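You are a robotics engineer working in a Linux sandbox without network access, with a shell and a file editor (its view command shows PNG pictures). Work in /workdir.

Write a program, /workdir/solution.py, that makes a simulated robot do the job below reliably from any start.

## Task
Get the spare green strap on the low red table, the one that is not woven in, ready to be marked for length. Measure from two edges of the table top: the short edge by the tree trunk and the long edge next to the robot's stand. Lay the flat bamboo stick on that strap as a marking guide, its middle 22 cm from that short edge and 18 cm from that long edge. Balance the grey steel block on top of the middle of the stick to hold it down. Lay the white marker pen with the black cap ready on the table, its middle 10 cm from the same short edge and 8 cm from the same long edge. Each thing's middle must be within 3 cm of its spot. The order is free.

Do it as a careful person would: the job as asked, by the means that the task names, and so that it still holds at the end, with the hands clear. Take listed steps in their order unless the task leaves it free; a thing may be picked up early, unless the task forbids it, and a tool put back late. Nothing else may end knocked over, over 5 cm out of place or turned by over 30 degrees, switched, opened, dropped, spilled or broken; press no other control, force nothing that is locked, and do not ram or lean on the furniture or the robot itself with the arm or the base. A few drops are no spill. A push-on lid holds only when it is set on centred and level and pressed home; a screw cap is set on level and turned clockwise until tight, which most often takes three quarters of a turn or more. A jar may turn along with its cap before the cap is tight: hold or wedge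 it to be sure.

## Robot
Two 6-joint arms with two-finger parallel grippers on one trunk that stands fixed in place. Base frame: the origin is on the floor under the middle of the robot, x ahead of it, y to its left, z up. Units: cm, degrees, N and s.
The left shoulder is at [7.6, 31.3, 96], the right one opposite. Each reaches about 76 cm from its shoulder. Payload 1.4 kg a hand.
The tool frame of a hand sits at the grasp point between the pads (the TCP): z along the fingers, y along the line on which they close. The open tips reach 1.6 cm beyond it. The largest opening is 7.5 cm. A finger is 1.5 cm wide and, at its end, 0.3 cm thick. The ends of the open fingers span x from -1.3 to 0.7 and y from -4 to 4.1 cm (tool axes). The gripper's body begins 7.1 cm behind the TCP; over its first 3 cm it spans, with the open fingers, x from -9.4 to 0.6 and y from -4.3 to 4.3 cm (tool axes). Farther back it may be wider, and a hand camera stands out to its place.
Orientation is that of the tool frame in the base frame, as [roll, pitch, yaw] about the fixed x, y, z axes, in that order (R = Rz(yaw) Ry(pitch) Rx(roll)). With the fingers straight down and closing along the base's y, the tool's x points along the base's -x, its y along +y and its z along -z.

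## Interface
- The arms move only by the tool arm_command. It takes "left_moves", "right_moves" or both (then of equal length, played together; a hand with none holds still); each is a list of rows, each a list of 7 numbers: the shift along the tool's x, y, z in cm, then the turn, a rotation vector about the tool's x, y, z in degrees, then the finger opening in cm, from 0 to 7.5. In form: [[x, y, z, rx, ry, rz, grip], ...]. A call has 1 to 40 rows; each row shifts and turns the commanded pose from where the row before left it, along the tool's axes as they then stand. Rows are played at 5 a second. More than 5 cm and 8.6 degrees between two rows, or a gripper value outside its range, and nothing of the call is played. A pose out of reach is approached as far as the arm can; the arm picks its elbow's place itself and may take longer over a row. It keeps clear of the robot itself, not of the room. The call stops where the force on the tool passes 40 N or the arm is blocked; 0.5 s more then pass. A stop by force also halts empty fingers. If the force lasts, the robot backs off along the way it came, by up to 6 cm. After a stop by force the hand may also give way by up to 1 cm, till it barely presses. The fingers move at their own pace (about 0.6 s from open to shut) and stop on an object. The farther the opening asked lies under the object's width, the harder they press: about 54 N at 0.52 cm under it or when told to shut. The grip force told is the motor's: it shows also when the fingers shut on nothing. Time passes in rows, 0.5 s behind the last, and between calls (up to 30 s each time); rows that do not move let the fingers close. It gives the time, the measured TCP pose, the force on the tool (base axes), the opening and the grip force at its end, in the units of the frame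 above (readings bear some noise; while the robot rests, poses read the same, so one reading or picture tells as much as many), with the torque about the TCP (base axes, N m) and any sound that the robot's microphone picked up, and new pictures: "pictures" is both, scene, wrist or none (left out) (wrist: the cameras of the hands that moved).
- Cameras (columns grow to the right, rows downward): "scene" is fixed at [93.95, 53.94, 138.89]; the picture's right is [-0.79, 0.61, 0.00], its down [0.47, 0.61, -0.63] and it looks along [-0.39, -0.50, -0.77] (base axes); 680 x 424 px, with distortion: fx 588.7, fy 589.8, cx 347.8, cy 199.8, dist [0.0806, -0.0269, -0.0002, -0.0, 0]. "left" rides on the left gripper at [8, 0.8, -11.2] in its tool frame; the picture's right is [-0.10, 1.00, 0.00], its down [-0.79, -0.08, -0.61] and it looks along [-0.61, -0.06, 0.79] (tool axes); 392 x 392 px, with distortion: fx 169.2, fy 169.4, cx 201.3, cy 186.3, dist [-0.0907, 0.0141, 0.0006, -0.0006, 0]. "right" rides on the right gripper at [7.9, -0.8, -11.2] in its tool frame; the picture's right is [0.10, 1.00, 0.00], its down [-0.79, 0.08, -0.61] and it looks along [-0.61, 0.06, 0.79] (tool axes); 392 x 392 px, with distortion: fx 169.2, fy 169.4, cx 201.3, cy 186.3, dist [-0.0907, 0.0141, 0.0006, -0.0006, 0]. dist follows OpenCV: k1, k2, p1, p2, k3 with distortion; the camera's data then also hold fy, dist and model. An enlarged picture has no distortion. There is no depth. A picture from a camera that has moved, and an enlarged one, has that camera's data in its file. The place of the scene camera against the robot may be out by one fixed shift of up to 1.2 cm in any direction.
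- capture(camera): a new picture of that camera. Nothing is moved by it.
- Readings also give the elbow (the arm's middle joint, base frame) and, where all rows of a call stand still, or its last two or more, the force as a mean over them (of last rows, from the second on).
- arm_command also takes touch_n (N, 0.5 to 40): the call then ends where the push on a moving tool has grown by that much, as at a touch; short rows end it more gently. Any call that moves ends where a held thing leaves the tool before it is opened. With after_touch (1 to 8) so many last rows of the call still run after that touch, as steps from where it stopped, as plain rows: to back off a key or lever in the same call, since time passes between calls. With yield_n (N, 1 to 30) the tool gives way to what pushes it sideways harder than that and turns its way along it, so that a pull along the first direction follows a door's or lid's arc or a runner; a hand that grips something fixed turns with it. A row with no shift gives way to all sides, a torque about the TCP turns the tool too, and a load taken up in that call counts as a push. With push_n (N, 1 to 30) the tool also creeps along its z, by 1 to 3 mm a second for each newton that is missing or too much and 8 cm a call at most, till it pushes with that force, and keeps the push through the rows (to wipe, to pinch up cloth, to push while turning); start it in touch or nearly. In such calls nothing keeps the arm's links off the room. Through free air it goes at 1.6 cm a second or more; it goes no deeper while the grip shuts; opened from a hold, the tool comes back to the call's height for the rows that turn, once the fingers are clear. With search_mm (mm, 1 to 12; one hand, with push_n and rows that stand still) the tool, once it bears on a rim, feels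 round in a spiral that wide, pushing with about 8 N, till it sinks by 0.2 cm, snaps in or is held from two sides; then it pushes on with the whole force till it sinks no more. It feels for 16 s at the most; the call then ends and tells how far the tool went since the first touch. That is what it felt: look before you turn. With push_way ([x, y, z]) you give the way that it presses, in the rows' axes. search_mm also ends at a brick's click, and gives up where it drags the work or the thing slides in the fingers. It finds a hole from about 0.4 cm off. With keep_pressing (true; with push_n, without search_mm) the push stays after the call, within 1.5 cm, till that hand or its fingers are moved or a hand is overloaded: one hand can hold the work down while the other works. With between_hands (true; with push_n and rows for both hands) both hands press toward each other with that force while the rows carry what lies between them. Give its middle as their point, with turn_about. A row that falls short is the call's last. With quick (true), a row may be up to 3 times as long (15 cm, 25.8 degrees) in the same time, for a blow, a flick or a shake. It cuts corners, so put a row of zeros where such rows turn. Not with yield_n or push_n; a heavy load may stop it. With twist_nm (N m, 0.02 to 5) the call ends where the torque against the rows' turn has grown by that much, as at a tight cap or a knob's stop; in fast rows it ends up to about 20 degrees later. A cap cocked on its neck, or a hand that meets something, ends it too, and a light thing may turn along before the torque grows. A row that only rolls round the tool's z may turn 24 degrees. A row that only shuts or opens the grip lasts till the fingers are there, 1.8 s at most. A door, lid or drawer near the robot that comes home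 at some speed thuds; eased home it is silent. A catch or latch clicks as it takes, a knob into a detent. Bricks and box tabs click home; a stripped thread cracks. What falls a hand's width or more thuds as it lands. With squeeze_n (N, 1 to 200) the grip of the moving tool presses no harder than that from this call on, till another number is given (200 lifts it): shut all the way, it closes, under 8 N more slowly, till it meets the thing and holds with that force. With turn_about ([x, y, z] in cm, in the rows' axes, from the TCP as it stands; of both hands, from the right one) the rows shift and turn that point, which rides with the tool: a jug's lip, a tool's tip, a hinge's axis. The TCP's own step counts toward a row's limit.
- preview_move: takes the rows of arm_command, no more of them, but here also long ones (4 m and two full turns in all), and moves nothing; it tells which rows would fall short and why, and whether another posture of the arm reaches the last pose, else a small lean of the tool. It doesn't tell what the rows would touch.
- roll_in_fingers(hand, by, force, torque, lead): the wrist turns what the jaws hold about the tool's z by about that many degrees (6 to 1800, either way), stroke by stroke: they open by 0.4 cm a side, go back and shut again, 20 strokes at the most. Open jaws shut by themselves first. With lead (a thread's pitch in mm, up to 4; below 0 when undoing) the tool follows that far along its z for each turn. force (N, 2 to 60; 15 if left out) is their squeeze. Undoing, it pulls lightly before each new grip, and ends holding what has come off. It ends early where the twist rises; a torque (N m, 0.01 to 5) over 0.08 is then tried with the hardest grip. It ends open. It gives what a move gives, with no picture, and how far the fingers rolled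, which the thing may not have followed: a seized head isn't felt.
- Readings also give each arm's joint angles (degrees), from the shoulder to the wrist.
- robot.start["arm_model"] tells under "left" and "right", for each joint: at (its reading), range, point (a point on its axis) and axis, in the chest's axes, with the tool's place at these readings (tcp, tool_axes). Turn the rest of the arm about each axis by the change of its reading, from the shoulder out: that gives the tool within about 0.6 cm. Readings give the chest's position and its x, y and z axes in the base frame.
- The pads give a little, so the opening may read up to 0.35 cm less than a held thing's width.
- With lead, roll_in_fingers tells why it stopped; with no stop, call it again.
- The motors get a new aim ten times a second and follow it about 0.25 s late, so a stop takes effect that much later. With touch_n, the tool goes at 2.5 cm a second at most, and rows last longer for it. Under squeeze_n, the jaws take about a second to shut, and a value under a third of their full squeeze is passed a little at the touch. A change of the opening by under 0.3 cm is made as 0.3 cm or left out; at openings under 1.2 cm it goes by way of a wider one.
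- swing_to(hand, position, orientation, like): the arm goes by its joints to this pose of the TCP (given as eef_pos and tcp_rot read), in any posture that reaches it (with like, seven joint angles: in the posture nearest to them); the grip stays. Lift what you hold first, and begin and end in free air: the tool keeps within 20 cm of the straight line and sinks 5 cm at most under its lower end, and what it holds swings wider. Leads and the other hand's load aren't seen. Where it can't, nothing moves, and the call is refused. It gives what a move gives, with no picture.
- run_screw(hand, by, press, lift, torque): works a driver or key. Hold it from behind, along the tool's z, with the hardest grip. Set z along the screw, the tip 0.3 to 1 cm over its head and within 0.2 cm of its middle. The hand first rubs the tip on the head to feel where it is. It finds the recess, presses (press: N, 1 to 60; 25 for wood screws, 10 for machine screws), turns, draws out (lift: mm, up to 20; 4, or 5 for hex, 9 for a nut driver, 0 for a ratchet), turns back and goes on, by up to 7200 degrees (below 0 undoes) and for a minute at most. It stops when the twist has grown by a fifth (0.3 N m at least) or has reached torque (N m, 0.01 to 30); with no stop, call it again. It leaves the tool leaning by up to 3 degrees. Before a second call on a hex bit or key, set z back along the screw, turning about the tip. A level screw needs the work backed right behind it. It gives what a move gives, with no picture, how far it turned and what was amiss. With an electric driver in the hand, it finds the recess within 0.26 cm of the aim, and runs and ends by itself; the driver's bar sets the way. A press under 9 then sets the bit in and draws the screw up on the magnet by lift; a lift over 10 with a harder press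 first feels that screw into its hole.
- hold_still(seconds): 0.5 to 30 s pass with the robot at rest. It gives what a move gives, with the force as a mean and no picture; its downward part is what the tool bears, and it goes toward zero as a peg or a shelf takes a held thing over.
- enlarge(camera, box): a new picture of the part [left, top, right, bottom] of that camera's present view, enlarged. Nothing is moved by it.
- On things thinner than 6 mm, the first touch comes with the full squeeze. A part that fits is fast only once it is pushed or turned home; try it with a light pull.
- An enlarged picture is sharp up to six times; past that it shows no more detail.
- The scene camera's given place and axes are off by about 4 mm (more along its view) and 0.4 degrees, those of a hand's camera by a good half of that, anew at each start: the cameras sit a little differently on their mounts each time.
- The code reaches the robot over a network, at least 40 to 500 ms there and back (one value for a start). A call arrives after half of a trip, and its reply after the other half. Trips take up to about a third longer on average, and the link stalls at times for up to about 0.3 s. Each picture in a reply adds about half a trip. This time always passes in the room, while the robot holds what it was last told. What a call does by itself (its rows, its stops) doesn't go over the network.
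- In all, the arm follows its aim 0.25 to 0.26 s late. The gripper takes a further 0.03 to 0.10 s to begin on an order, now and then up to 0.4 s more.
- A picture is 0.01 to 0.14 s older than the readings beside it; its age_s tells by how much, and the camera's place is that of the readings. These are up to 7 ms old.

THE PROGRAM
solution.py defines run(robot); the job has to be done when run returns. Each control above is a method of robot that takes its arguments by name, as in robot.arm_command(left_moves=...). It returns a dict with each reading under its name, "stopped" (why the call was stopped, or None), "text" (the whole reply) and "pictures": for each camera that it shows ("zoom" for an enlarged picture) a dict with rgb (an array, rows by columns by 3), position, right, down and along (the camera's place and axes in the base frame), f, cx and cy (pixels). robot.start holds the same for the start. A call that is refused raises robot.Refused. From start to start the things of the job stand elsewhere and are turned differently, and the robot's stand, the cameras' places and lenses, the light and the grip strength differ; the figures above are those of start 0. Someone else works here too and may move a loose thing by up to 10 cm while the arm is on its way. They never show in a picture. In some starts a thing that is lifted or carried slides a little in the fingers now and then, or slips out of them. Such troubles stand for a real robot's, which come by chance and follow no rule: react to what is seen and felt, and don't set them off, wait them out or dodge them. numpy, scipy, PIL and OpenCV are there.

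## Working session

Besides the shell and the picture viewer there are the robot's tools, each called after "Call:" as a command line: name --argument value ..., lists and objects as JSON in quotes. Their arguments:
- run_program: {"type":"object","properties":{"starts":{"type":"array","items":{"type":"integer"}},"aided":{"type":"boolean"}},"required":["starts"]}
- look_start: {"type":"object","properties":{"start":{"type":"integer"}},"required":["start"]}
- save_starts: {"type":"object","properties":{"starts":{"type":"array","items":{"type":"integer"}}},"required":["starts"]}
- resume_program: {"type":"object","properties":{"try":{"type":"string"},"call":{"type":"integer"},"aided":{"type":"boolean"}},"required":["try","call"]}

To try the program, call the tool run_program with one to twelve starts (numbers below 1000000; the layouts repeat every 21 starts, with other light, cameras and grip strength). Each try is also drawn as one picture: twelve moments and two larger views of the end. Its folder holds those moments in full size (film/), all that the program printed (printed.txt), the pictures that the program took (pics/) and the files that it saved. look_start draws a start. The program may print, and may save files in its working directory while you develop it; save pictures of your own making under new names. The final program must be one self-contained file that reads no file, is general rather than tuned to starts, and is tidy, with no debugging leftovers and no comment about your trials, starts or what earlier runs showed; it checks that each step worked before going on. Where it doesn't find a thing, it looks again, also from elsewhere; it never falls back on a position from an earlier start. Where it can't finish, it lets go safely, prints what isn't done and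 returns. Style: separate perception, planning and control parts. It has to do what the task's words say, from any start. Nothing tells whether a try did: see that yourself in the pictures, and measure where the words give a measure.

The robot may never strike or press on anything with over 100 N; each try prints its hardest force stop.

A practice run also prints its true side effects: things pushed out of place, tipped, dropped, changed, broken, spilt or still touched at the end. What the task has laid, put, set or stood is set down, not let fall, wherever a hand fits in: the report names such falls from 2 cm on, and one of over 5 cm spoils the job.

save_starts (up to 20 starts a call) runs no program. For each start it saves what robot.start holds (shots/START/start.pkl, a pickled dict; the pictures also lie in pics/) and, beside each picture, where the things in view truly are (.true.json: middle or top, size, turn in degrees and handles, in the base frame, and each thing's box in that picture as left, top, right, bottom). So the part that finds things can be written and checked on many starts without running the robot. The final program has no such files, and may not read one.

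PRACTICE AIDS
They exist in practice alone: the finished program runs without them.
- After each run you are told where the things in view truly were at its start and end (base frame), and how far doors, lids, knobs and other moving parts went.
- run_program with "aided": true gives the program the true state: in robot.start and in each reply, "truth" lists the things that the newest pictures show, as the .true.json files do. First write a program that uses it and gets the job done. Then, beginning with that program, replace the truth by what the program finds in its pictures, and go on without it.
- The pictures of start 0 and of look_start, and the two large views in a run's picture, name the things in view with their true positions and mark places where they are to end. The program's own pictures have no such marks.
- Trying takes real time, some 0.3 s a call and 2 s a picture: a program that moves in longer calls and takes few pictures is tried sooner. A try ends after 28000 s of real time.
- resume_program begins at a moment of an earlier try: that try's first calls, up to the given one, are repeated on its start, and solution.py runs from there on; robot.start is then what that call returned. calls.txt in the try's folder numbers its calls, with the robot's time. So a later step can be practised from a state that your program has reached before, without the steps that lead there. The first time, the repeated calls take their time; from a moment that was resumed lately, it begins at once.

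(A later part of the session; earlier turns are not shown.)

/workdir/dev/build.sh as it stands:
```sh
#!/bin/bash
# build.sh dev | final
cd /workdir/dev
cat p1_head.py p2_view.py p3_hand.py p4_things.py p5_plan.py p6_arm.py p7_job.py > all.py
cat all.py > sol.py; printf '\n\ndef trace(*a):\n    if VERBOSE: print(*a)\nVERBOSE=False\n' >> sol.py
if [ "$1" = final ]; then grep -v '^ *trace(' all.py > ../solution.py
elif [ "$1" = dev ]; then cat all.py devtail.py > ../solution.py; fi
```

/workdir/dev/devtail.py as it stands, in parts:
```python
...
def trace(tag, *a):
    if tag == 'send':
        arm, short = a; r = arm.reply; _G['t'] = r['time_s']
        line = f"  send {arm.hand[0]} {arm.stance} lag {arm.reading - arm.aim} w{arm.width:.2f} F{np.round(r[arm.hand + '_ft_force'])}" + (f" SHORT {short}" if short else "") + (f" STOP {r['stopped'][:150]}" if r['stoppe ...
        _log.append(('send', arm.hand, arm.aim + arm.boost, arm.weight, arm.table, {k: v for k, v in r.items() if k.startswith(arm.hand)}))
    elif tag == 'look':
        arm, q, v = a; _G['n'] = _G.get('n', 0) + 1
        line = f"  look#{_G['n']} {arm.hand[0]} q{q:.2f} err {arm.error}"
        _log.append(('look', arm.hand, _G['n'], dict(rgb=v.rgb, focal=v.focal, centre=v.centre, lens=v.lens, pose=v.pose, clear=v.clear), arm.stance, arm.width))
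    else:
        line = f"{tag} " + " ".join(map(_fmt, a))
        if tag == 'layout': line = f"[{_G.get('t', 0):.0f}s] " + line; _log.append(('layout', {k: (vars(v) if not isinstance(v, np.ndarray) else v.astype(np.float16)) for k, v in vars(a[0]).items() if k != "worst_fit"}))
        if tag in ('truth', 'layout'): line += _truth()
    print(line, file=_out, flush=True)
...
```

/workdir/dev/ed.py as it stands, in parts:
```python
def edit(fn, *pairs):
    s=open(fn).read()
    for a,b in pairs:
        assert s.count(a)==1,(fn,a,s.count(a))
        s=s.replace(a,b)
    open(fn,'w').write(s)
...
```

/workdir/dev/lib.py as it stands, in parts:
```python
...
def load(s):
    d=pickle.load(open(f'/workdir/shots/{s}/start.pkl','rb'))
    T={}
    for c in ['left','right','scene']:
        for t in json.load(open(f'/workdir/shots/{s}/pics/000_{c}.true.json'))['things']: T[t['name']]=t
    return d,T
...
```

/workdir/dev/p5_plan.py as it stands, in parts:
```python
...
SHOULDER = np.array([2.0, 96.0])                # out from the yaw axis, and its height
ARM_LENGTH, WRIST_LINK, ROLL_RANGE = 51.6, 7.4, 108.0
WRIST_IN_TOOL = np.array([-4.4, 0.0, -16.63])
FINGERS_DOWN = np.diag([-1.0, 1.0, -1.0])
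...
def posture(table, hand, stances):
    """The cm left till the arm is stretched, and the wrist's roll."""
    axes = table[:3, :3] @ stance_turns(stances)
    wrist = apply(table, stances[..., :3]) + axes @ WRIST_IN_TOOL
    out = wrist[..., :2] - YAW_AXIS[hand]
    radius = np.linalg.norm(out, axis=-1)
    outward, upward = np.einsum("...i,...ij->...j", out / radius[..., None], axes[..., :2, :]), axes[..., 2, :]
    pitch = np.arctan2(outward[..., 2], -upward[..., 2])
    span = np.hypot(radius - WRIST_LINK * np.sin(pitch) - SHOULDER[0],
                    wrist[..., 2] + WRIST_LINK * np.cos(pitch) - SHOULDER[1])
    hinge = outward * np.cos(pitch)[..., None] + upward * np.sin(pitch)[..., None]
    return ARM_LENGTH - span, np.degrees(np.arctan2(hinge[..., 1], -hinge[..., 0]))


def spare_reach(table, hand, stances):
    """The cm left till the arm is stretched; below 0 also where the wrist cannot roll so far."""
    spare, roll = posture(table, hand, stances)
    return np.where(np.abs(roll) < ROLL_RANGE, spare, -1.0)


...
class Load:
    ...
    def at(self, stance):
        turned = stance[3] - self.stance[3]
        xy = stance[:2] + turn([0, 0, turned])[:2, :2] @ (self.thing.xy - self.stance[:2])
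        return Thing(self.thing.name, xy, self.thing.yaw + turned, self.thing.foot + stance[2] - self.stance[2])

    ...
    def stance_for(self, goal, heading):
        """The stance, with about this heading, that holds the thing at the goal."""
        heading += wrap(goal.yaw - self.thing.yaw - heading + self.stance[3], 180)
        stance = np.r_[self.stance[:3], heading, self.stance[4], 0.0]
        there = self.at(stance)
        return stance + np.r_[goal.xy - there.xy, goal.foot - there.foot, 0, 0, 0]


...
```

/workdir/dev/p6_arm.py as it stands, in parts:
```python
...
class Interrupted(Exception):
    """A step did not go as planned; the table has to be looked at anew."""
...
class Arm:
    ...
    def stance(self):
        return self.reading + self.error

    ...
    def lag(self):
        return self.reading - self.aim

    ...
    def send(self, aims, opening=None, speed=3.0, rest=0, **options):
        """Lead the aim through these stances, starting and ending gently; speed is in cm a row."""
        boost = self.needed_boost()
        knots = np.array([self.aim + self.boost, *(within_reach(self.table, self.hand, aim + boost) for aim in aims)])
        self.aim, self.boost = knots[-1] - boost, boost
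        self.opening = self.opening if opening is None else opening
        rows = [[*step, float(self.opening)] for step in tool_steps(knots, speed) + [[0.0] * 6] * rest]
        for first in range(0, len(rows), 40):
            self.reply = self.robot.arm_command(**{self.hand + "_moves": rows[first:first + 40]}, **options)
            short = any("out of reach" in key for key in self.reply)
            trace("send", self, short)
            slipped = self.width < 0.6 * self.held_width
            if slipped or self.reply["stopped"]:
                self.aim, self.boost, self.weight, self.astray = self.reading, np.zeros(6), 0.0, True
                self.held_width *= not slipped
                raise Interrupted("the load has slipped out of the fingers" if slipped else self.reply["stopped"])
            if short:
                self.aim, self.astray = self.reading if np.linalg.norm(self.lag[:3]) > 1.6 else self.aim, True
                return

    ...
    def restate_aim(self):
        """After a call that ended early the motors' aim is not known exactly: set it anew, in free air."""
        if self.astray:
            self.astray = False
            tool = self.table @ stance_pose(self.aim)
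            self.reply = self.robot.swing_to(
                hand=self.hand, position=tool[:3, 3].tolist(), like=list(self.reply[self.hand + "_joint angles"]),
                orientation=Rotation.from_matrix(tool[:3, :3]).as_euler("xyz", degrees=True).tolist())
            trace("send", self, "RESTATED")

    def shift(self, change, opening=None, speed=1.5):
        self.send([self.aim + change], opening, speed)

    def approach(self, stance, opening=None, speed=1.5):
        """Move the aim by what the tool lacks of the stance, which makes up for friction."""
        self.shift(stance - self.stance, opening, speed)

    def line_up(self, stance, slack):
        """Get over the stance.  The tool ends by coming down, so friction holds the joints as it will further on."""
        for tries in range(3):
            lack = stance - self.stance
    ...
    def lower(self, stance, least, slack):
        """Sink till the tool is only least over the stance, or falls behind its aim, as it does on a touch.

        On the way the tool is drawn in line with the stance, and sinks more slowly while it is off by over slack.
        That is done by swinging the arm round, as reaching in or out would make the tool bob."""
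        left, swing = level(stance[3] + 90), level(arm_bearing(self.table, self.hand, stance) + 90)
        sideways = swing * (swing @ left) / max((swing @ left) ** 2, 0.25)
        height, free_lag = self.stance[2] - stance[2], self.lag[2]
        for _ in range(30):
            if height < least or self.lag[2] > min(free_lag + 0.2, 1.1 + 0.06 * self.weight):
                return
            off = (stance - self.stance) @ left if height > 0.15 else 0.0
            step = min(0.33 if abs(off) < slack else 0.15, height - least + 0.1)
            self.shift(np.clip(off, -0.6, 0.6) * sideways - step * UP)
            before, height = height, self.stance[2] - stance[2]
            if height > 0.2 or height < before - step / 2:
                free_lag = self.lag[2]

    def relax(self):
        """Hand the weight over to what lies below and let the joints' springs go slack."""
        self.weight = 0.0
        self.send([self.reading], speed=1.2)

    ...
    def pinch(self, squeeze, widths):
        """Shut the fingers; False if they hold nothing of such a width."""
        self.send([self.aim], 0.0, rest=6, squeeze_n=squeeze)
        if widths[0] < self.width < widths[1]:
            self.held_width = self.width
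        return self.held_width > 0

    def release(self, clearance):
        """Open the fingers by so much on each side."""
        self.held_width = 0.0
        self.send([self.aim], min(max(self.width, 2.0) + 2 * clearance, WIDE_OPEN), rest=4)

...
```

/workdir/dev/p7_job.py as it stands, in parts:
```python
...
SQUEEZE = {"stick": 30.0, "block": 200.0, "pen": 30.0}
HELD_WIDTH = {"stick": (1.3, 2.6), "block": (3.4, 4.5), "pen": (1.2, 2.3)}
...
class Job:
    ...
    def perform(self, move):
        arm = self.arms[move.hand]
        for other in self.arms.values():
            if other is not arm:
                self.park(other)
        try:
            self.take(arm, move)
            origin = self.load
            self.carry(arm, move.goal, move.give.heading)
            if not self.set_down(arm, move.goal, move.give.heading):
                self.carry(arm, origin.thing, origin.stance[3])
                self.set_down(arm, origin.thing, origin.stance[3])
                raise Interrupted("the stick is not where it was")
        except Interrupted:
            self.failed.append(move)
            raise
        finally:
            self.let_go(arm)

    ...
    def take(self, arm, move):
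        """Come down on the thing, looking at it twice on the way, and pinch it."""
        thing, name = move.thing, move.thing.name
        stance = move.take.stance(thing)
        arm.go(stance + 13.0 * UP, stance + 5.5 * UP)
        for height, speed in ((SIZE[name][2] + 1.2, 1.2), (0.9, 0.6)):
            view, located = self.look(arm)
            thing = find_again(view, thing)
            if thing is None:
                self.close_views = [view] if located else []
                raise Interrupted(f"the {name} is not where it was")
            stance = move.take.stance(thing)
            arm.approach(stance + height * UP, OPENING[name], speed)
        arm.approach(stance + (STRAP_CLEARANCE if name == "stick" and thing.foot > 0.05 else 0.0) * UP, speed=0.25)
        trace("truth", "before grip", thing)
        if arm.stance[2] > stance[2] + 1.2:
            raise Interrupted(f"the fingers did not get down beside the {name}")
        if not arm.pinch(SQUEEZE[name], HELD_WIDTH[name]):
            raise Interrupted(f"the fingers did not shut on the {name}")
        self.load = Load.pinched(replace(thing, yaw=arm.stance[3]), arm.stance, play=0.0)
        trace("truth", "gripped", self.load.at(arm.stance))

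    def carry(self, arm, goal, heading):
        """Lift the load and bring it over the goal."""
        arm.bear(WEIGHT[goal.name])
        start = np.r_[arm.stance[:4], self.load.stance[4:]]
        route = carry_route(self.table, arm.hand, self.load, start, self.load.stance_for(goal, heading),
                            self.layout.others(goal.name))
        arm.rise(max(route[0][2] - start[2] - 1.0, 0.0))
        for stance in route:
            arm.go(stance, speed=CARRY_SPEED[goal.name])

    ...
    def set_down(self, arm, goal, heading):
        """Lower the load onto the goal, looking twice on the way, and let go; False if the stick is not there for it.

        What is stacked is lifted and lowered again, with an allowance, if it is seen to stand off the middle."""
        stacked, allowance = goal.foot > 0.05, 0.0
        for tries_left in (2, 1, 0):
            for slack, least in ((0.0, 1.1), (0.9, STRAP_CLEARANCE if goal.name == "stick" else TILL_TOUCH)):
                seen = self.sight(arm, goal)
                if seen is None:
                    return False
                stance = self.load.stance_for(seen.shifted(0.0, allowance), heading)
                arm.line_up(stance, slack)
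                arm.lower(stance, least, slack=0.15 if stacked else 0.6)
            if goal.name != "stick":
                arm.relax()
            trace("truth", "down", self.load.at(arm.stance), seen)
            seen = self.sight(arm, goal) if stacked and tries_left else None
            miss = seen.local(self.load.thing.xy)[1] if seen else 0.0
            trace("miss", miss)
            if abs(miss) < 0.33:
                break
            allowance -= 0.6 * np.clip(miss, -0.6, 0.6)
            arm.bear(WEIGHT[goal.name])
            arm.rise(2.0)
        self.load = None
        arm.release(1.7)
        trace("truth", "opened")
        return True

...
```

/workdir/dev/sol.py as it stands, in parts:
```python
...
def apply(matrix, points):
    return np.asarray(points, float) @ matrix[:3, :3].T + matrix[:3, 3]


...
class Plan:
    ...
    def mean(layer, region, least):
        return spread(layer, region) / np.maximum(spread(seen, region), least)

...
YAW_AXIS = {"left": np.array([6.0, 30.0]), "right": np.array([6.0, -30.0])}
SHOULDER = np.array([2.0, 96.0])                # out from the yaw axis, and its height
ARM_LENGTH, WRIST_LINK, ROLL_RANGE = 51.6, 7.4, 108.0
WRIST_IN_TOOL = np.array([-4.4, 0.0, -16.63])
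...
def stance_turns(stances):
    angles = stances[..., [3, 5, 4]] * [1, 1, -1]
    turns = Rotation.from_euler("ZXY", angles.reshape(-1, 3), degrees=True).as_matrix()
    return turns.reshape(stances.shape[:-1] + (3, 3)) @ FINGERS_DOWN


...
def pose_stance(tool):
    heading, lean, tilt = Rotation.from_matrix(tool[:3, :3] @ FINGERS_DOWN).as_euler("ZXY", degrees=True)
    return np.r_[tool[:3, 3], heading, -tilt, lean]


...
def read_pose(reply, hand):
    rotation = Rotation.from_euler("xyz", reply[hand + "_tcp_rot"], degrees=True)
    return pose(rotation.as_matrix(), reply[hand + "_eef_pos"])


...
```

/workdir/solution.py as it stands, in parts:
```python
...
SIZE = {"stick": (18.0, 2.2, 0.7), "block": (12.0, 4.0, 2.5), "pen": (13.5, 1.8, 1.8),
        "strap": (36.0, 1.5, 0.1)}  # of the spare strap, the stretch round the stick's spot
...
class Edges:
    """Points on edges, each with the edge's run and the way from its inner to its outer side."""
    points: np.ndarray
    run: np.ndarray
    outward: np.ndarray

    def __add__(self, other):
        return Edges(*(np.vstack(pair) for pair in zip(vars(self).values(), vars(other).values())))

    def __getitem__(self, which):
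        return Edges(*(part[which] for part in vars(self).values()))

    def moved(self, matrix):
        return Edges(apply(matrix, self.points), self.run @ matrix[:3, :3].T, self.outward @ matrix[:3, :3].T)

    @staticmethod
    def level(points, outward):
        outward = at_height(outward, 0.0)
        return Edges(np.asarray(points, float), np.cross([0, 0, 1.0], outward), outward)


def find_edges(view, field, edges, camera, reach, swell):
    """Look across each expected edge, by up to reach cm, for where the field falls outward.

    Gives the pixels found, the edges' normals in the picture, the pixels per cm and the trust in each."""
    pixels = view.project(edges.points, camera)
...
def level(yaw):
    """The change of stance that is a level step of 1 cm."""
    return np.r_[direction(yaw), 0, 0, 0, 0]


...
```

```bash
cd /workdir/dev; cat > t_lag.py <<'EOF'
import pickle, glob, numpy as np
from sol import *
np.set_printoptions(precision=2, suppress=True, linewidth=200)
def elbow(table, hand, stances):
    axes = table[:3, :3] @ stance_turns(stances)
    wrist = apply(table, stances[..., :3]) + axes @ WRIST_IN_TOOL
    out = wrist[..., :2] - YAW_AXIS[hand]
    radius = np.linalg.norm(out, axis=-1)
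    outward, upward = np.einsum("...i,...ij->...j", out / radius[..., None], axes[..., :2, :]), axes[..., 2, :]
    pitch = np.arctan2(outward[..., 2], -upward[..., 2])
    r, z = radius - WRIST_LINK * np.sin(pitch) - SHOULDER[0], wrist[..., 2] + WRIST_LINK * np.cos(pitch) - SHOULDER[1]
    span=np.hypot(r,z)
    rise=np.arctan2(z,r)+np.arccos(np.minimum(span/ARM_LENGTH,1))
    return YAW_AXIS[hand][0]+(SHOULDER[0]+26.4*np.cos(rise))*out[...,0]/radius, SHOULDER[1]+26.4*np.sin(rise)
D=[]
for f in sorted(glob.glob('/workdir/runs/*/log.pkl')):
    L=[]
    for e in pickle.load(open(f,'rb')):
        if e[0]!='send' or len(e)<6: continue
        h=e[1]; r=e[5]; rd=pose_stance(np.linalg.inv(e[4])@read_pose(r,h))
        if e[3]==0: L.append(np.linalg.norm((rd-e[2])[:3]))
        el=np.array(r[h+'_elbow'])
        if el[2]<100: D.append(np.array(elbow(e[4],h,rd))-el[[0,2]])
    print(f.split('/')[-2], np.sort(L)[-4:], end=' | ')
D=np.array(D); print('\nelbow model error', D.mean(0), D.std(0), np.abs(D).max(0), len(D))
EOF
python3 t_lag.py; cat t_plan.py
```

```text
005_start1 [] | 006_start14 [] | 006_start29 [] | 006_start3 [] | 008_start0 [ 1.31  1.33  2.19 16.64] | 008_start2 [ 1.44  1.58  1.58 16.6 ] | 009_start1 [1.46 1.46 1.56 2.03] | 009_start13 [1.42 1.54 2.05 2.13] | 009_start14 [1.52 3.02 3.78 5.97] | 009_start4 [1.43 1.59 1.61 1.82] | 010_start13 [1.58 1.76 1.93 3.34] | 010_start14 [1.78 1.89 1.98 6.01] | 010_start25 [1.59 1.63 1.99 2.05] | 011_start5 [1.48 1.51 1.54 1.59] | 011_start6 [1.25 1.33 1.56 1.56] | 011_start7 [1.12 1.22 1.51 1.92] | 011_start8 [1.19 1.24 1.24 1.25] | 012_start10 [1.2  1.21 1.21 1.27] | 012_start7 [0.93 1.16 1.54 1.91] | 012_start9 [0.8  0.81 1.18 1.63] | 013_start53 [1.33 1.37 1.51 1.92] | 013_start54 [1.15 1.16 1.17 1.26] | 013_start57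 [1.36 1.4  1.42 1.42] | 013_start58 [1.08 1.1  1.11 1.41] | 014_start16 [1.06 1.07 1.26 1.37] | 014_start17 [1.23 1.26 1.29 1.42] | 014_start20 [1.09 1.12 1.15 1.19] | 014_start71 [1.13 1.23 1.23 1.54] | 015_start11 [1.49 1.61 1.71 1.72] | 015_start18 [1.19 1.2  1.22 1.44] | 015_start19 [1.22 1.25 1.36 1.37] | 030_start223 [3.84 3.9  3.91 8.94] | 
elbow model error [-0.01  0.23] [0.03 0.09] [0.19 0.61] 2151
from lib import *; import time
from sol import *
straps=np.load('straps.npy'); import sys; ERR=[float(a) for a in sys.argv[1:4]]+[0,0,0]
for s in range(21):
    d,T=load(s); tt=T['red table top']; F=pose(turn([0,0,tt['yaw']-90]),tt['top']); th=truth_things(T,F)
    P=Planner(F,straps,{h:np.array(ERR) for h in HANDS},[]); out=[]; t0=time.time(); L=Layout(th['stick'],th['block'],th['pen'],Thing('strap',STICK_SPOT,21.),straps,None,1.0)
    for k in range(8):
        u=undone(L,True)
        if not u: break
        m=next_move(P,L,u[0])
        if m is None: out.append('NONE'); break
        sp=[float(spare_reach(F,m.hand,g.stance(t)-ERR)) for g,t in ((m.take,m.thing),(m.give,m.goal))]
        ld=Load(replace(m.thing,yaw=m.take.stance(m.thing)[3]),m.take.stance(m.thing)); r=carry_route(F,m.hand,ld,ld.stance,ld.stance_for(m.goal,m.give.heading),L.others(m.thing.name))
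        out.append(f"{m.hand[0].upper()}{m.thing.name[0]} o{m.take.offset:.0f} t{m.take.tilt:.0f} l{m.take.lean:.0f} h{m.take.heading:.0f}>{m.give.heading:.0f} @{m.goal.xy[0]:.0f},{m.goal.xy[1]:.0f} s{sp[0]:.1f},{sp[1]:.1f},{spare_reach(F,m.hand,r).min():.1f} c{ld.at(r[0]).foot:.1f}")
        setattr(L,m.thing.name,m.goal)
    print(s,' | '.join(out),round(time.time()-t0),flush=True)
```

```bash
cd /workdir/dev; cat ed.py; cat > e22.py <<'EOF'
from ed import *
edit('p5_plan.py',
('''ARM_LENGTH, WRIST_LINK, ROLL_RANGE = 51.6, 7.4, 108.0
''','''ARM_LENGTH, UPPER_ARM, WRIST_LINK, ROLL_RANGE = 51.6, 26.4, 7.4, 108.0
BEAM_FRONT, BEAM_TOP = 22.5, 96.5               # an elbow behind and below these may meet the beam that bears the arms
'''),
('''    """The cm left till the arm is stretched, and the wrist's roll."""
''','''    """The cm left till the arm is stretched, the wrist's roll, and the cm left between the elbow and the beam."""
'''),
('''    span = np.hypot(radius - WRIST_LINK * np.sin(pitch) - SHOULDER[0],
                    wrist[..., 2] + WRIST_LINK * np.cos(pitch) - SHOULDER[1])
    hinge = outward * np.cos(pitch)[..., None] + upward * np.sin(pitch)[..., None]
    return ARM_LENGTH - span, np.degrees(np.arctan2(hinge[..., 1], -hinge[..., 0]))
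''','''    far = radius - WRIST_LINK * np.sin(pitch) - SHOULDER[0]
    high = wrist[..., 2] + WRIST_LINK * np.cos(pitch) - SHOULDER[1]
    span = np.hypot(far, high)
    hinge = outward * np.cos(pitch)[..., None] + upward * np.sin(pitch)[..., None]
    rise = np.arctan2(high, far) + np.arccos(np.minimum(span / ARM_LENGTH, 1.0))
    elbow_x = YAW_AXIS[hand][0] + (SHOULDER[0] + UPPER_ARM * np.cos(rise)) * out[..., 0] / radius
    elbow_room = np.maximum(elbow_x - BEAM_FRONT, SHOULDER[1] + UPPER_ARM * np.sin(rise) - BEAM_TOP)
    return ARM_LENGTH - span, np.degrees(np.arctan2(hinge[..., 1], -hinge[..., 0])), elbow_room
'''),
('''    """The cm left till the arm is stretched; below 0 also where the wrist cannot roll so far."""
    spare, roll = posture(table, hand, stances)
    return np.where(np.abs(roll) < ROLL_RANGE, spare, -1.0)
''','''    """The cm left till the arm is stretched; below 0 also where the wrist or the elbow has no room."""
    spare, roll, elbow_room = posture(table, hand, stances)
    return np.where((np.abs(roll) < ROLL_RANGE) & (elbow_room > 0), spare, -1.0)
'''))
edit('t_plan.py',("c{ld.at(r[0]).foot:.1f}\"","e{posture(F,m.hand,np.vstack([r,ld.stance,ld.stance_for(m.goal,m.give.heading)])-ERR)[2].min():.1f}\""))
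EOF
python3 e22.py; ./build.sh x; python3 t_plan.py 0 0 0.5 > plan_a.txt & python3 t_plan.py 0 -2 0.5 > plan_b.txt; wait; cat plan_a.txt; echo; grep -c NONE plan_b.txt; grep -e 'e-' -e 'e0\.' plan_b.txt
```

```text
def edit(fn, *pairs):
    s=open(fn).read()
    for a,b in pairs:
        assert s.count(a)==1,(fn,a,s.count(a))
        s=s.replace(a,b)
    open(fn,'w').write(s)
def between(fn,a,b,new):
    s=open(fn).read(); i=s.index(a); j=s.index(b,i); open(fn,'w').write(s[:i]+new+s[j:])
0 Lb o0 t20 l0 h-88>-90 @-16,20 s4.3,12.4,5.5 e7.9 | Ls o-4 t30 l0 h2>21 @-4,10 s2.2,2.3,3.8 e4.4 | Rb o0 t30 l0 h90>21 @-4,10 s3.7,4.0,5.0 e2.9 | Rp o-2 t30 l0 h-88>60 @-14,22 s15.6,4.2,5.5 e2.2 3
1 Lb o0 t30 l8 h-88>-90 @-16,18 s4.4,11.1,5.7 e7.0 | Ls o-6 t40 l0 h2>-30 @-6,0 s3.3,4.2,5.2 e1.7 | Rs o0 t25 l0 h-30>21 @-4,10 s7.7,4.4,6.0 e8.1 | Rb o0 t25 l0 h90>21 @-4,10 s6.9,4.9,5.8 e4.5 | Rp o0 t25 l0 h-88>60 @-14,22 s17.4,4.5,5.8 e3.4 3
2 Ls o-2 t30 l0 h2>15 @-8,14 s6.6,4.1,4.8 e4.3 | Rs o0 t25 l0 h15>21 @-4,10 s4.7,4.4,6.0 e6.0 | Rb o0 t25 l-8 h92>21 @-4,10 s3.8,4.9,5.1 e1.5 | Rp o0 t25 l0 h92>60 @-14,22 s11.7,4.5,5.8 e3.4 2
3 Rb o0 t20 l0 h92>0 @-8,-2 s7.3,7.3,8.6 e8.8 | Rs o-2 t30 l0 h2>21 @-4,10 s2.2,5.2,3.8 e4.3 | Rb o0 t25 l0 h0>21 @-4,10 s9.0,2.7,3.6 e9.9 | Rp o0 t25 l0 h92>60 @-14,22 s13.7,4.0,5.3 e6.1 1
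4 Ls o-3 t30 l0 h2>-90 @-12,16 s9.5,3.7,5.3 e8.6 | Rs o-2 t30 l0 h90>21 @-4,10 s2.7,3.3,4.3 e7.9 | Rb o0 t30 l0 h92>21 @-4,10 s7.7,2.5,3.4 e6.1 | Rp o-2 t30 l0 h-88>60 @-14,22 s10.2,4.0,5.4 e5.1 2
5 Lb o0 t20 l0 h-88>-90 @-16,18 s4.4,11.7,5.6 e6.6 | Ls o-6 t30 l0 h2>21 @-4,10 s1.8,2.8,3.4 e3.9 | Rb o0 t30 l0 h90>21 @-4,10 s5.0,4.0,5.0 e3.3 | Rp o-2 t30 l0 h-88>60 @-14,22 s2.8,4.2,4.0 e2.2 3
6 Ls o-4 t30 l0 h2>-90 @-10,20 s4.3,6.3,6.0 e7.5 | Rs o0 t25 l0 h90>21 @-4,10 s3.8,6.4,5.4 e6.8 | Rb o0 t20 l0 h92>21 @-4,10 s9.7,5.2,6.1 e4.8 | Rp o0 t20 l0 h-88>60 @-14,22 s18.1,5.9,7.2 e4.6 2
7 Rb o0 t15 l0 h92>0 @-10,-2 s11.6,12.6,13.0 e5.4 | Ls o-2 t25 l0 h2>21 @-4,10 s11.6,3.6,5.1 e4.5 | Rb o0 t20 l0 h0>21 @-4,10 s14.1,4.4,5.3 e6.0 | Rp o0 t25 l0 h-88>60 @-14,22 s11.0,4.1,5.4 e0.4 1
8 Ls o-4 t30 l0 h2>21 @-4,10 s1.6,5.4,3.2 e5.6 | Lb o0 t25 l0 h-88>21 @-4,10 s15.7,2.7,3.6 e7.5 | Rp o-3 t35 l-7 h92>60 @-14,22 s2.6,3.5,3.9 e1.0 2
9 Rb o0 t20 l0 h92>0 @-10,-2 s7.3,14.1,8.6 e3.0 | Ls o-2 t25 l0 h2>21 @-4,10 s16.7,3.6,5.1 e4.5 | Rb o0 t20 l0 h0>21 @-4,10 s14.1,4.4,5.3 e6.0 | Rp o0 t25 l0 h-88>60 @-14,22 s19.4,4.1,5.4 e0.4 1
10 Rb o0 t20 l0 h92>0 @-10,-2 s8.5,13.4,9.8 e7.7 | Ls o-4 t40 l0 h2>15 @-8,16 s3.7,4.5,5.5 e1.4 | Rs o0 t20 l0 h15>21 @-4,10 s4.6,4.7,6.2 e7.0 | Rb o0 t20 l0 h0>21 @-4,10 s13.4,5.2,6.1 e9.3 | Rp o0 t20 l0 h-88>60 @-14,22 s18.6,5.9,7.2 e4.6 3
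11 Rb o0 t25 l0 h92>0 @-8,-2 s4.8,10.2,6.1 e8.0 | Ls o-4 t30 l0 h2>21 @-4,10 s3.0,2.3,3.8 e4.4 | Rb o0 t30 l0 h0>21 @-4,10 s11.6,4.0,5.0 e6.8 | Rp o-2 t30 l0 h-88>60 @-14,22 s13.5,4.2,5.5 e2.2 3
12 Ls o-2 t30 l0 h2>15 @-8,14 s8.5,4.1,5.7 e4.3 | Rs o0 t25 l0 h15>21 @-4,10 s4.7,4.4,6.0 e6.0 | Rb o0 t25 l0 h92>21 @-4,10 s4.4,4.9,5.6 e2.8 | Rp o0 t25 l0 h-88>60 @-14,22 s13.0,4.5,5.8 e3.4 2
13 Rb o0 t25 l0 h92>0 @-10,-2 s4.6,13.6,5.9 e7.2 | Ls o0 t20 l0 h2>-105 @-14,18 s13.4,6.6,8.3 e6.3 | Rs o0 t25 l0 h75>21 @-4,10 s6.1,4.4,6.0 e4.8 | Rb o0 t25 l0 h0>21 @-4,10 s13.6,4.9,5.8 e8.1 | Rp o0 t25 l7 h-88>60 @-14,22 s3.5,4.5,4.7 e3.4 3
14 Lb o0 t30 l8 h-88>-105 @-16,18 s2.9,6.7,4.1 e8.8 | Ls o-6 t35 l0 h2>-15 @-8,0 s1.7,3.2,3.4 e3.0 | Rs o-3 t30 l0 h-15>21 @-4,10 s7.2,2.4,4.0 e7.4 | Rb o-2 t30 l0 h75>21 @-4,10 s3.9,1.5,2.5 e4.7 | Rp o-3 t35 l14 h-88>60 @-14,22 s2.8,3.8,4.1 e4.1 5
15 Ls o-3 t40 l0 h2>-90 @-8,18 s2.1,4.4,3.9 e7.9 | Rs o-2 t25 l0 h90>21 @-4,10 s3.9,7.8,5.5 e8.0 | Rb o0 t20 l0 h92>21 @-4,10 s8.1,5.2,6.1 e5.1 | Rp o0 t20 l0 h-88>60 @-14,22 s11.0,5.9,7.2 e4.6 2
16 Rb o0 t20 l0 h92>0 @-10,-2 s10.9,16.1,12.3 e4.9 | Ls o-3 t30 l0 h2>21 @-4,10 s7.4,1.3,2.7 e1.9 | Rb o0 t20 l0 h0>21 @-4,10 s16.1,7.1,8.0 e7.1 | Rp o0 t20 l0 h-88>60 @-14,22 s21.0,5.9,7.2 e1.7 3
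17 Lb o0 t20 l0 h-88>-90 @-16,18 s11.5,15.5,12.9 e5.2 | Ls o-4 t30 l0 h2>21 @-4,10 s1.5,5.3,3.1 e3.0 | Rb o0 t20 l0 h90>21 @-4,10 s5.5,4.4,5.3 e1.2 | Rp o0 t25 l0 h92>60 @-14,22 s20.7,4.1,5.4 e0.4 3
18 Ls o-6 t35 l0 h2>15 @-8,14 s1.7,6.7,3.4 e2.2 | Rs o0 t25 l0 h15>21 @-4,10 s4.7,4.4,6.0 e6.0 | Rb o0 t30 l-8 h92>21 @-4,10 s1.6,6.5,2.8 e3.3 | Rp o0 t25 l0 h92>60 @-14,22 s15.6,4.5,5.8 e3.4 2
19 Ls o-4 t30 l0 h2>30 @-2,22 s4.7,3.7,5.3 e4.1 | Rs o-2 t25 l0 h30>21 @-4,10 s4.0,11.8,5.6 e5.8 | Rb o0 t20 l0 h92>21 @-4,10 s11.3,9.3,10.4 e5.1 | Rp o0 t20 l0 h-88>60 @-14,22 s10.7,9.2,10.6 e3.7 2
20 Rb o0 t20 l0 h92>0 @-10,-2 s4.4,7.9,5.6 e9.8 | Ls o-4 t40 l0 h2>15 @-8,14 s4.5,3.9,5.6 e3.8 | Rs o-2 t30 l0 h15>21 @-4,10 s3.8,3.3,4.9 e6.7 | Rb o0 t30 l0 h0>21 @-4,10 s11.0,2.5,3.4 e8.8 | Rp o-2 t30 l7 h-88>60 @-14,22 s4.8,4.0,5.4 e5.1 3

0
1 Lb o0 t25 l8 h-88>-90 @-16,18 s4.4,11.1,4.8 e7.0 | Ls o-6 t40 l0 h2>-15 @-6,0 s3.9,3.8,4.2 e0.8 | Rs o-2 t25 l0 h-15>21 @-4,10 s8.9,4.7,7.3 e7.4 | Rb o0 t25 l0 h90>21 @-4,10 s5.6,3.9,5.8 e3.9 | Rp o-2 t25 l0 h-88>60 @-14,22 s16.9,4.5,7.2 e3.0 3
7 Rb o0 t15 l0 h92>0 @-10,-2 s10.3,11.6,13.0 e4.7 | Ls o0 t25 l0 h2>21 @-4,10 s11.1,4.1,4.4 e5.6 | Rb o0 t25 l0 h0>21 @-4,10 s14.5,4.9,7.1 e5.3 | Rp o-2 t30 l0 h-88>60 @-14,22 s10.1,5.6,8.5 e0.3 1
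8 Ls o-4 t30 l0 h2>21 @-4,10 s2.0,6.6,3.2 e6.1 | Lb o0 t25 l0 h-88>21 @-4,10 s16.0,3.7,3.6 e8.0 | Rp o-3 t40 l-7 h92>60 @-14,22 s2.3,3.4,3.1 e0.5 2
9 Rb o0 t20 l0 h92>0 @-10,-2 s6.0,13.1,8.6 e2.5 | Ls o0 t25 l0 h2>21 @-4,10 s16.2,4.1,4.4 e5.6 | Rb o0 t25 l0 h0>21 @-4,10 s14.5,4.9,7.1 e5.3 | Rp o-2 t30 l0 h-88>60 @-14,22 s18.0,5.6,8.5 e0.3 1
17 Lb o0 t20 l0 h-88>-90 @-16,18 s12.5,16.3,12.9 e5.7 | Ls o-4 t30 l0 h2>21 @-4,10 s1.9,6.7,3.1 e3.6 | Lb o0 t25 l0 h-90>21 @-4,10 s17.0,4.6,4.3 e5.5 | Rp o-2 t30 l0 h92>60 @-14,22 s20.3,5.6,8.5 e0.3 3
```

```bash
cd /workdir/dev; cat > e23.py <<'EOF'
from ed import *
edit('p6_arm.py',
('''            short = any("out of reach" in key for key in self.reply)
            trace("send", self, short)
''','''            short = any("out of reach" in key for key in self.reply)
            self.astray |= np.linalg.norm(self.lag[:3]) > 2.5
            trace("send", self, short)
'''),
('''        """After a call that ended early the motors' aim is not known exactly: set it anew, in free air."""
''','''        """After a call that ended early or was held up, the motors' aim is not sure: set it anew, in free air."""
'''),
('''        self.shift(stance - self.stance, opening, speed)
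''','''        self.shift(stance - self.stance, opening, speed)
        if self.stance[2] > stance[2] + 1.6 or any("leant on" in key for key in self.reply):
            self.astray = True
            raise Interrupted("the arm is held up")
'''),
('''        height, free_lag = self.stance[2] - stance[2], self.lag[2]
        for _ in range(30):
            if height < least or self.lag[2] > min(free_lag + 0.2, 1.1 + 0.06 * self.weight):
''','''        height, free_lag = self.stance[2] - stance[2], self.lag[2]
        most_lag = max(1.1 + 0.06 * self.weight, free_lag + 0.8 if height > 1.2 else 0.0)
        for _ in range(30):
            if height < least or self.lag[2] > min(free_lag + 0.2, most_lag):
'''))
edit('p7_job.py',
('''                raise Interrupted("the stick is not where it was")
''','''                raise Interrupted(f"the place for the {move.thing.name} is not as it was")
'''),
('''        if not arm.pinch(SQUEEZE[name], HELD_WIDTH[name]):
            raise Interrupted(f"the fingers did not shut on the {name}")
''','''        if not arm.pinch(SQUEEZE[name], HELD_WIDTH[name]):
            if name == "stick" and abs(arm.width - SIZE[name][2]) < 0.4:
                self.topple(arm)
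            raise Interrupted(f"the fingers did not shut on the {name}")
'''),
('''    def carry(self, arm, goal, heading):
''','''    @staticmethod
    def topple(arm):
        """Push over the stick that stands on its edge between the fingers, toward the middle of the table."""
        left = level(arm.stance[3] + 90)
        arm.release(0.7)
        arm.rise(0.7)
        arm.shift(-2.8 * np.copysign(1.0, left @ arm.stance) * left, speed=0.8)

    def carry(self, arm, goal, heading):
'''),
('''        """Lower the load onto the goal, looking twice on the way, and let go; False if the stick is not there for it.

''','''        """Lower the load onto the goal, looking twice on the way, and let go; False if that place is not as it was.

'''),
('''            if goal.name != "stick":
                arm.relax()
''','''            if arm.stance[2] > stance[2] + 1.5:
                return False
            if goal.name != "stick":
                arm.relax()
'''))
edit('devtail.py',
('''(f" STOP {r['stopped'][:150]}" if r['stopped'] else "")''','''(f" STOP {r['stopped'][:150]}" if r['stopped'] else "") + "".join(f" LEANT {k}" for k in r if 'leant' in k)'''))
EOF
python3 e23.py; ./build.sh dev; cat >> ../solution.py <<'EOF'
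_run2 = run
def run(robot):
    pics = {}
    for c in ("scene", "left", "right"):
        r = robot.capture(camera=c); pics.update(r["pictures"])
    s = dict(robot.start); s.update({k: v for k, v in r.items() if k != "pictures"}); s["pictures"] = pics
    if 'truth' in s: s['truth'] = robot.capture(camera='scene')['truth']
    robot.start = s
    _run2(robot)
EOF
grep -n -e layout -e interrupted ../runs/030_start223/out.txt | cut -c1-150 | tail -16; awk '$2>990 && $2<1012' ../runs/030_start223/calls.txt
```

```text
760:[821s] layout stick(-3.26,10.22 y2.2 f0.10) block(-4.78,3.14 y20.6 f0.00) pen(0.96,-23.24 y90.7 f-0.00) strap(-4.12,9.83 y20.0 f0.00) ['stick', 'b
780:interrupted the fingers did not shut on the stick
789:[861s] layout stick(-3.41,10.32 y3.2 f0.10) block(-4.73,3.32 y20.6 f0.00) pen(0.77,-22.82 y91.8 f-0.00) strap(-4.12,9.83 y20.0 f0.00) ['stick', 'b
809:interrupted the fingers did not shut on the stick
826:[910s] layout stick(-3.31,10.61 y3.7 f0.10) block(-4.76,3.29 y20.4 f0.00) pen(1.01,-23.27 y90.8 f-0.00) strap(-4.21,10.09 y20.0 f0.00) ['stick', '
846:interrupted the fingers did not shut on the stick
855:[949s] layout stick(-1.98,9.85 y177.1 f0.10) block(-4.73,3.35 y20.7 f0.00) pen(0.80,-22.88 y90.9 f-0.00) strap(-3.86,9.07 y17.5 f0.00) ['stick', '
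903:[1005s] layout stick(-3.49,9.89 y-3.2 f0.10) block(-9.84,-2.72 y19.4 f-0.00) pen(0.76,-22.61 y92.0 f0.00) strap(-3.86,9.07 y17.5 f0.00) ['stick', 
914:interrupted the stick is not where it was
931:[1040s] layout stick(-0.81,10.17 y178.6 f0.10) block(-9.81,-2.64 y19.4 f-0.00) pen(0.99,-23.29 y90.9 f-0.00) strap(-3.89,9.17 y18.0 f0.00) ['stick
951:interrupted the fingers did not shut on the stick
960:[1079s] layout stick(-3.41,10.00 y-2.8 f0.10) block(-9.82,-2.75 y19.3 f-0.00) pen(0.74,-22.77 y91.3 f-0.00) strap(-3.86,9.07 y18.0 f0.00) ['stick'
980:interrupted the fingers did not shut on the stick
989:[1121s] layout stick(-3.49,9.69 y-2.9 f0.10) block(-9.83,-2.79 y19.4 f-0.00) pen(0.78,-22.82 y91.7 f-0.00) strap(-3.86,9.07 y18.0 f0.00) ['stick',
1009:interrupted the fingers did not shut on the stick
1018:[1161s] layout stick(-3.27,8.92 y2.9 f0.10) block(-9.82,-2.72 y19.6 f-0.00) pen(0.79,-22.86 y90.5 f-0.00) strap(-3.94,9.28 y16.5 f0.00) ['block',
567 990.6 s capture
568 992.5 s arm_command
569 992.7 s capture
570 994.8 s arm_command
571 995.0 s capture
572 996.9 s arm_command
573 998.9 s arm_command
574 999.1 s capture
575 1001.6 s arm_command
576 1004.9 s arm_command
577 1005.2 s capture
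578 1006.5 s capture
579 1010.4 s capture
```

```bash
cd /workdir; sed -n 960,982p runs/030_start223/out.txt | cut -c1-190
```

```text
[1079s] layout stick(-3.41,10.00 y-2.8 f0.10) block(-9.82,-2.75 y19.3 f-0.00) pen(0.74,-22.77 y91.3 f-0.00) strap(-3.86,9.07 y18.0 f0.00) ['stick', 'block', 'pen']
      TRUE s(-3.4,10.7 y-2 f0.65 t89) b(-9.2,-2.5 y19 f-0.05 t180) p(1.4,-23.2 y92 f-0.00 t0) strap(-30.6,3.6 19.2,17.4)
move right stick(-3.41,10.00 y-2.8 f0.10) h-3 o3.0 t30 l0 -> stick(-3.86,9.07 y18.0 f0.10) h18 o3.0 t30 l0 cost 4.1
  send l [-26.36  49.25  24.42  -0.2    9.3    0.05] lag [-0.01 -0.31 -0.29 -0.2  -0.7   0.05] w7.47 F[ 3. -1. -3.]
  send r [ 0.39 10.23  9.92 -3.26 31.1   1.82] lag [ 1.15  0.36  2.69 -0.41  1.1   1.82] w7.50 F[0. 0. 0.]
  look#136 r q0.91 err [-0.08 -1.91  0.5  -0.11 -1.58 -3.94]
again 0.54 [stick(-2.77,9.90 y-1.7 f0.10) 0.52] [stick(-2.48,9.96 y-1.3 f0.10) 0.61]
  send r [ 0.7  10.23  3.61 -1.86 31.1  -0.15] lag [ 1.68  0.69  2.66 -0.98  2.2   1.67] w5.01 F[-5. -3.  4.]
  look#137 r q0.93 err [ 0.02 -2.25  0.69  0.53 -2.34 -4.14]
again 0.49 [stick(-1.98,9.60 y-1.4 f0.10) 0.49] [stick(-1.86,9.60 y-1.4 f0.10) 0.53]
  send r [ 0.79  9.73  2.67 -1.23 30.05 -0.17] lag [ 1.68  0.88  2.7  -0.84  2.25  1.5 ] w5.01 F[-8. -4.  7.]
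  send r [ 0.68  9.59  2.1  -1.25 29.75 -0.16] lag [ 1.57  0.93  2.76 -0.73  1.99  1.34] w5.01 F[-6. -3.  4.]
truth before grip stick(-1.86,9.60 y-1.4 f0.10)
      TRUE s(-3.4,10.7 y-2 f0.65 t89) b(-9.2,-2.5 y19 f-0.05 t180) p(1.4,-23.2 y92 f-0.00 t0) strap(-30.6,3.6 19.2,17.4)
  send r [ 0.69  9.7   2.06 -1.07 29.45  0.02] lag [ 1.58  1.04  2.72 -0.54  1.7   1.52] w0.60 F[-3. -2.  3.]
  send r [ 0.69  9.69  2.05 -1.07 29.45  0.02] lag [ 1.58  1.03  2.71 -0.54  1.7   1.52] w3.42 F[-2. -0.  2.]
  send r [ 0.73  9.76  4.61 -1.4  29.05  0.04] lag [ 0.47  0.35  1.3  -0.48  0.06  0.43] w3.42 F[ 6.  4. -4.]
  send r [ 1.02  9.81 13.65 -1.37 29.88  0.6 ] lag [ 0.76  0.4   1.34 -0.44  0.89  0.99] w3.42 F[ 6.  4. -4.]
truth risen
      TRUE s(-3.5,10.4 y-2 f0.65 t89) b(-9.2,-2.5 y19 f-0.05 t180) p(1.4,-23.2 y92 f-0.00 t0) strap(-30.7,3.7 19.2,17.3)
interrupted the fingers did not shut on the stick
  send r [-14.71 -14.7   24.07  -0.8   10.71   0.83] lag [ 0.29  0.3   1.07 -0.8   0.71  0.83] w7.50 F[-0.  0. -2.]
  send l [-14.83  18.81  23.39  -0.37  10.2   -0.55] lag [ 0.17 -0.19  0.39 -0.37  0.2  -0.55] w7.47 F[-5.  4.  2.]
```

Call:
resume_program --try "030_start223" --call 579 --aided true

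```text
start 223: the program ran to its end; ended at 1883 s after 527 calls; force stops 0; side effects: none; picture: runs/037_start223/film.png
truly, at the start (base frame, cm): bamboo packing stick middle [42.0, 14.4, 52.3], turned 180.0 degrees; red table top top [55.0, -15.0, 52.0], turned 88.0 degrees; steel weight middle [45.7, -1.3, 53.3], turned 90.0 degrees; marker pen middle [55.6, -38.2, 52.9], turned 90.0 degrees; spare strap on the red table middle [49.5, -5.3, 52.1], its own corners [[36.2, -10.7, 52.0], [60.9, -2.4, 52.1], [73.4, 4.6, 52.3], [24.5, -11.7, 52.4]], 100% lying open; second long strap on the red table middle [58.7, -25.8, 52.1], its own corners [[34.4, -30.6, 52.1], [83.4, -24.1, 52.3], [78.7, -22.9, 52.1], [50.7, -25.5, 52.1]], 100% lying open; fourth long strap on the red table middle [61.1, -21.6, 52.1], its own corners [[37.5, -23.4, 52.1], [84.8, -21.4, 51.9], [84.8, -19.9, 51.9], [37.4, -21.9, 52.1]], 100% lying open; low table middle [55.0, -15.0, 26.0], turned 88.0 degrees; far cross strap on the red table middle [61.8, -28.8, 52.2], its own corners [[63.4, -41.5, 52.0], [62.4, -18.7, 52.2], [59.2, -2.0, 52.2], [60.7, -55.6, 52.7]], 100% lying open; first long strap on the red table middle [62.6, -27.0, 52.1], its own corners [[39.7, -30.3, 52.0], [85.7, -25.3, 51.5], [85.6, -23.8, 51.5], [39.5, -28.8, 52.0]], 100% lying open; third long strap on the red table middle [64.2, -23.4, 52.6], its own corners [[42.4, -25.6, 52.7], [86.2, -23.8, 52.8], [76.5, -22.0, 52.8], [49.3, -23.3, 52.7]], 100% lying open; middle cross strap on the red table middle [64.8, -25.7, 52.1], its own corners [[65.9, -45.3, 52.1], [64.8, -6.1, 52.3], [63.4, -6.1, 52.3], [64.4, -45.3, 52.1]], 100% lying open; near cross strap on the red table middle [68.0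, -22.9, 52.3], its own corners [[70.5, -41.7, 52.1], [67.1, -3.3, 52.2], [64.2, 3.2, 54.1], [69.1, -49.5, 52.9]], 100% lying open
truly, at the end (base frame, cm): bamboo packing stick middle [51.0, -5.4, 52.4], turned -38.0 degrees; red table top top [55.0, -15.0, 52.0], turned 88.0 degrees; steel weight middle [51.6, -5.7, 54.0], turned -38.0 degrees; marker pen middle [42.0, 7.5, 52.9], turned -122.0 degrees; spare strap on the red table middle [49.2, -3.7, 52.1], its own corners [[37.3, 4.2, 52.0], [57.9, -11.5, 52.0], [70.4, -18.6, 52.3], [29.7, 13.2, 52.4]], 100% lying open; second long strap on the red table middle [58.9, -26.5, 52.1], its own corners [[34.6, -30.9, 52.1], [83.6, -25.2, 52.0], [78.9, -23.9, 52.0], [50.9, -26.0, 52.1]], 100% lying open; far cross strap on the red table middle [61.9, -29.5, 52.3], its own corners [[63.2, -42.2, 52.0], [62.8, -19.4, 52.3], [59.9, -2.7, 52.6], [60.1, -56.2, 52.7]], 100% lying open; first long strap on the red table middle [62.8, -27.6, 52.1], its own corners [[39.8, -30.4, 52.0], [85.9, -26.5, 51.3], [85.8, -25.0, 51.3], [39.7, -28.9, 52.0]], 100% lying open; fourth long strap on the red table middle [61.4, -22.2, 52.1], its own corners [[37.8, -23.7, 52.1], [85.1, -22.5, 51.8], [85.1, -21.0, 51.9], [37.7, -22.2, 52.1]], 100% lying open; middle cross strap on the red table middle [65.0, -26.4, 52.1], its own corners [[65.7, -46.1, 52.1], [65.4, -6.8, 52.3], [63.9, -6.8, 52.3], [64.2, -46.1, 52.1]], 100% lying open; third long strap on the red table middle [64.5, -24.1, 52.6], its own corners [[42.6, -25.9, 52.6], [86.4, -25.0, 52.8], [76.8, -23.0, 52.8], [49.6, -23.8, 52.6]], 100% lying open; low table middle [55.0, -15.0, 26.0], turned 88.0 degrees; near cross strap on the red table middle [68.3, -23.7, 52.3], its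 own corners [[70.3, -42.6, 52.1], [67.8, -4.1, 52.2], [65.1, 2.4, 54.1], [68.8, -50.3, 52.9]], 100% lying open
Looking again: stopped in row 1 (right hand): the held thing left the tool; the commanded pose is now the measured one
Looking again: the fingers did not shut on the stick
Looking again: the fingers did not shut on the stick
Looking again: the fingers did not shut on the stick
Looking again: the fingers did not shut on the stick
Looking again: stopped in row 1 (right hand): the held thing left the tool; the commanded pose is now the measured one
Looking again: the place for the block is not as it was
Looking again: the fingers did not shut on the block
Done: the stick lies on the spare strap, the block is balanced on it and the pen lies ready.
```

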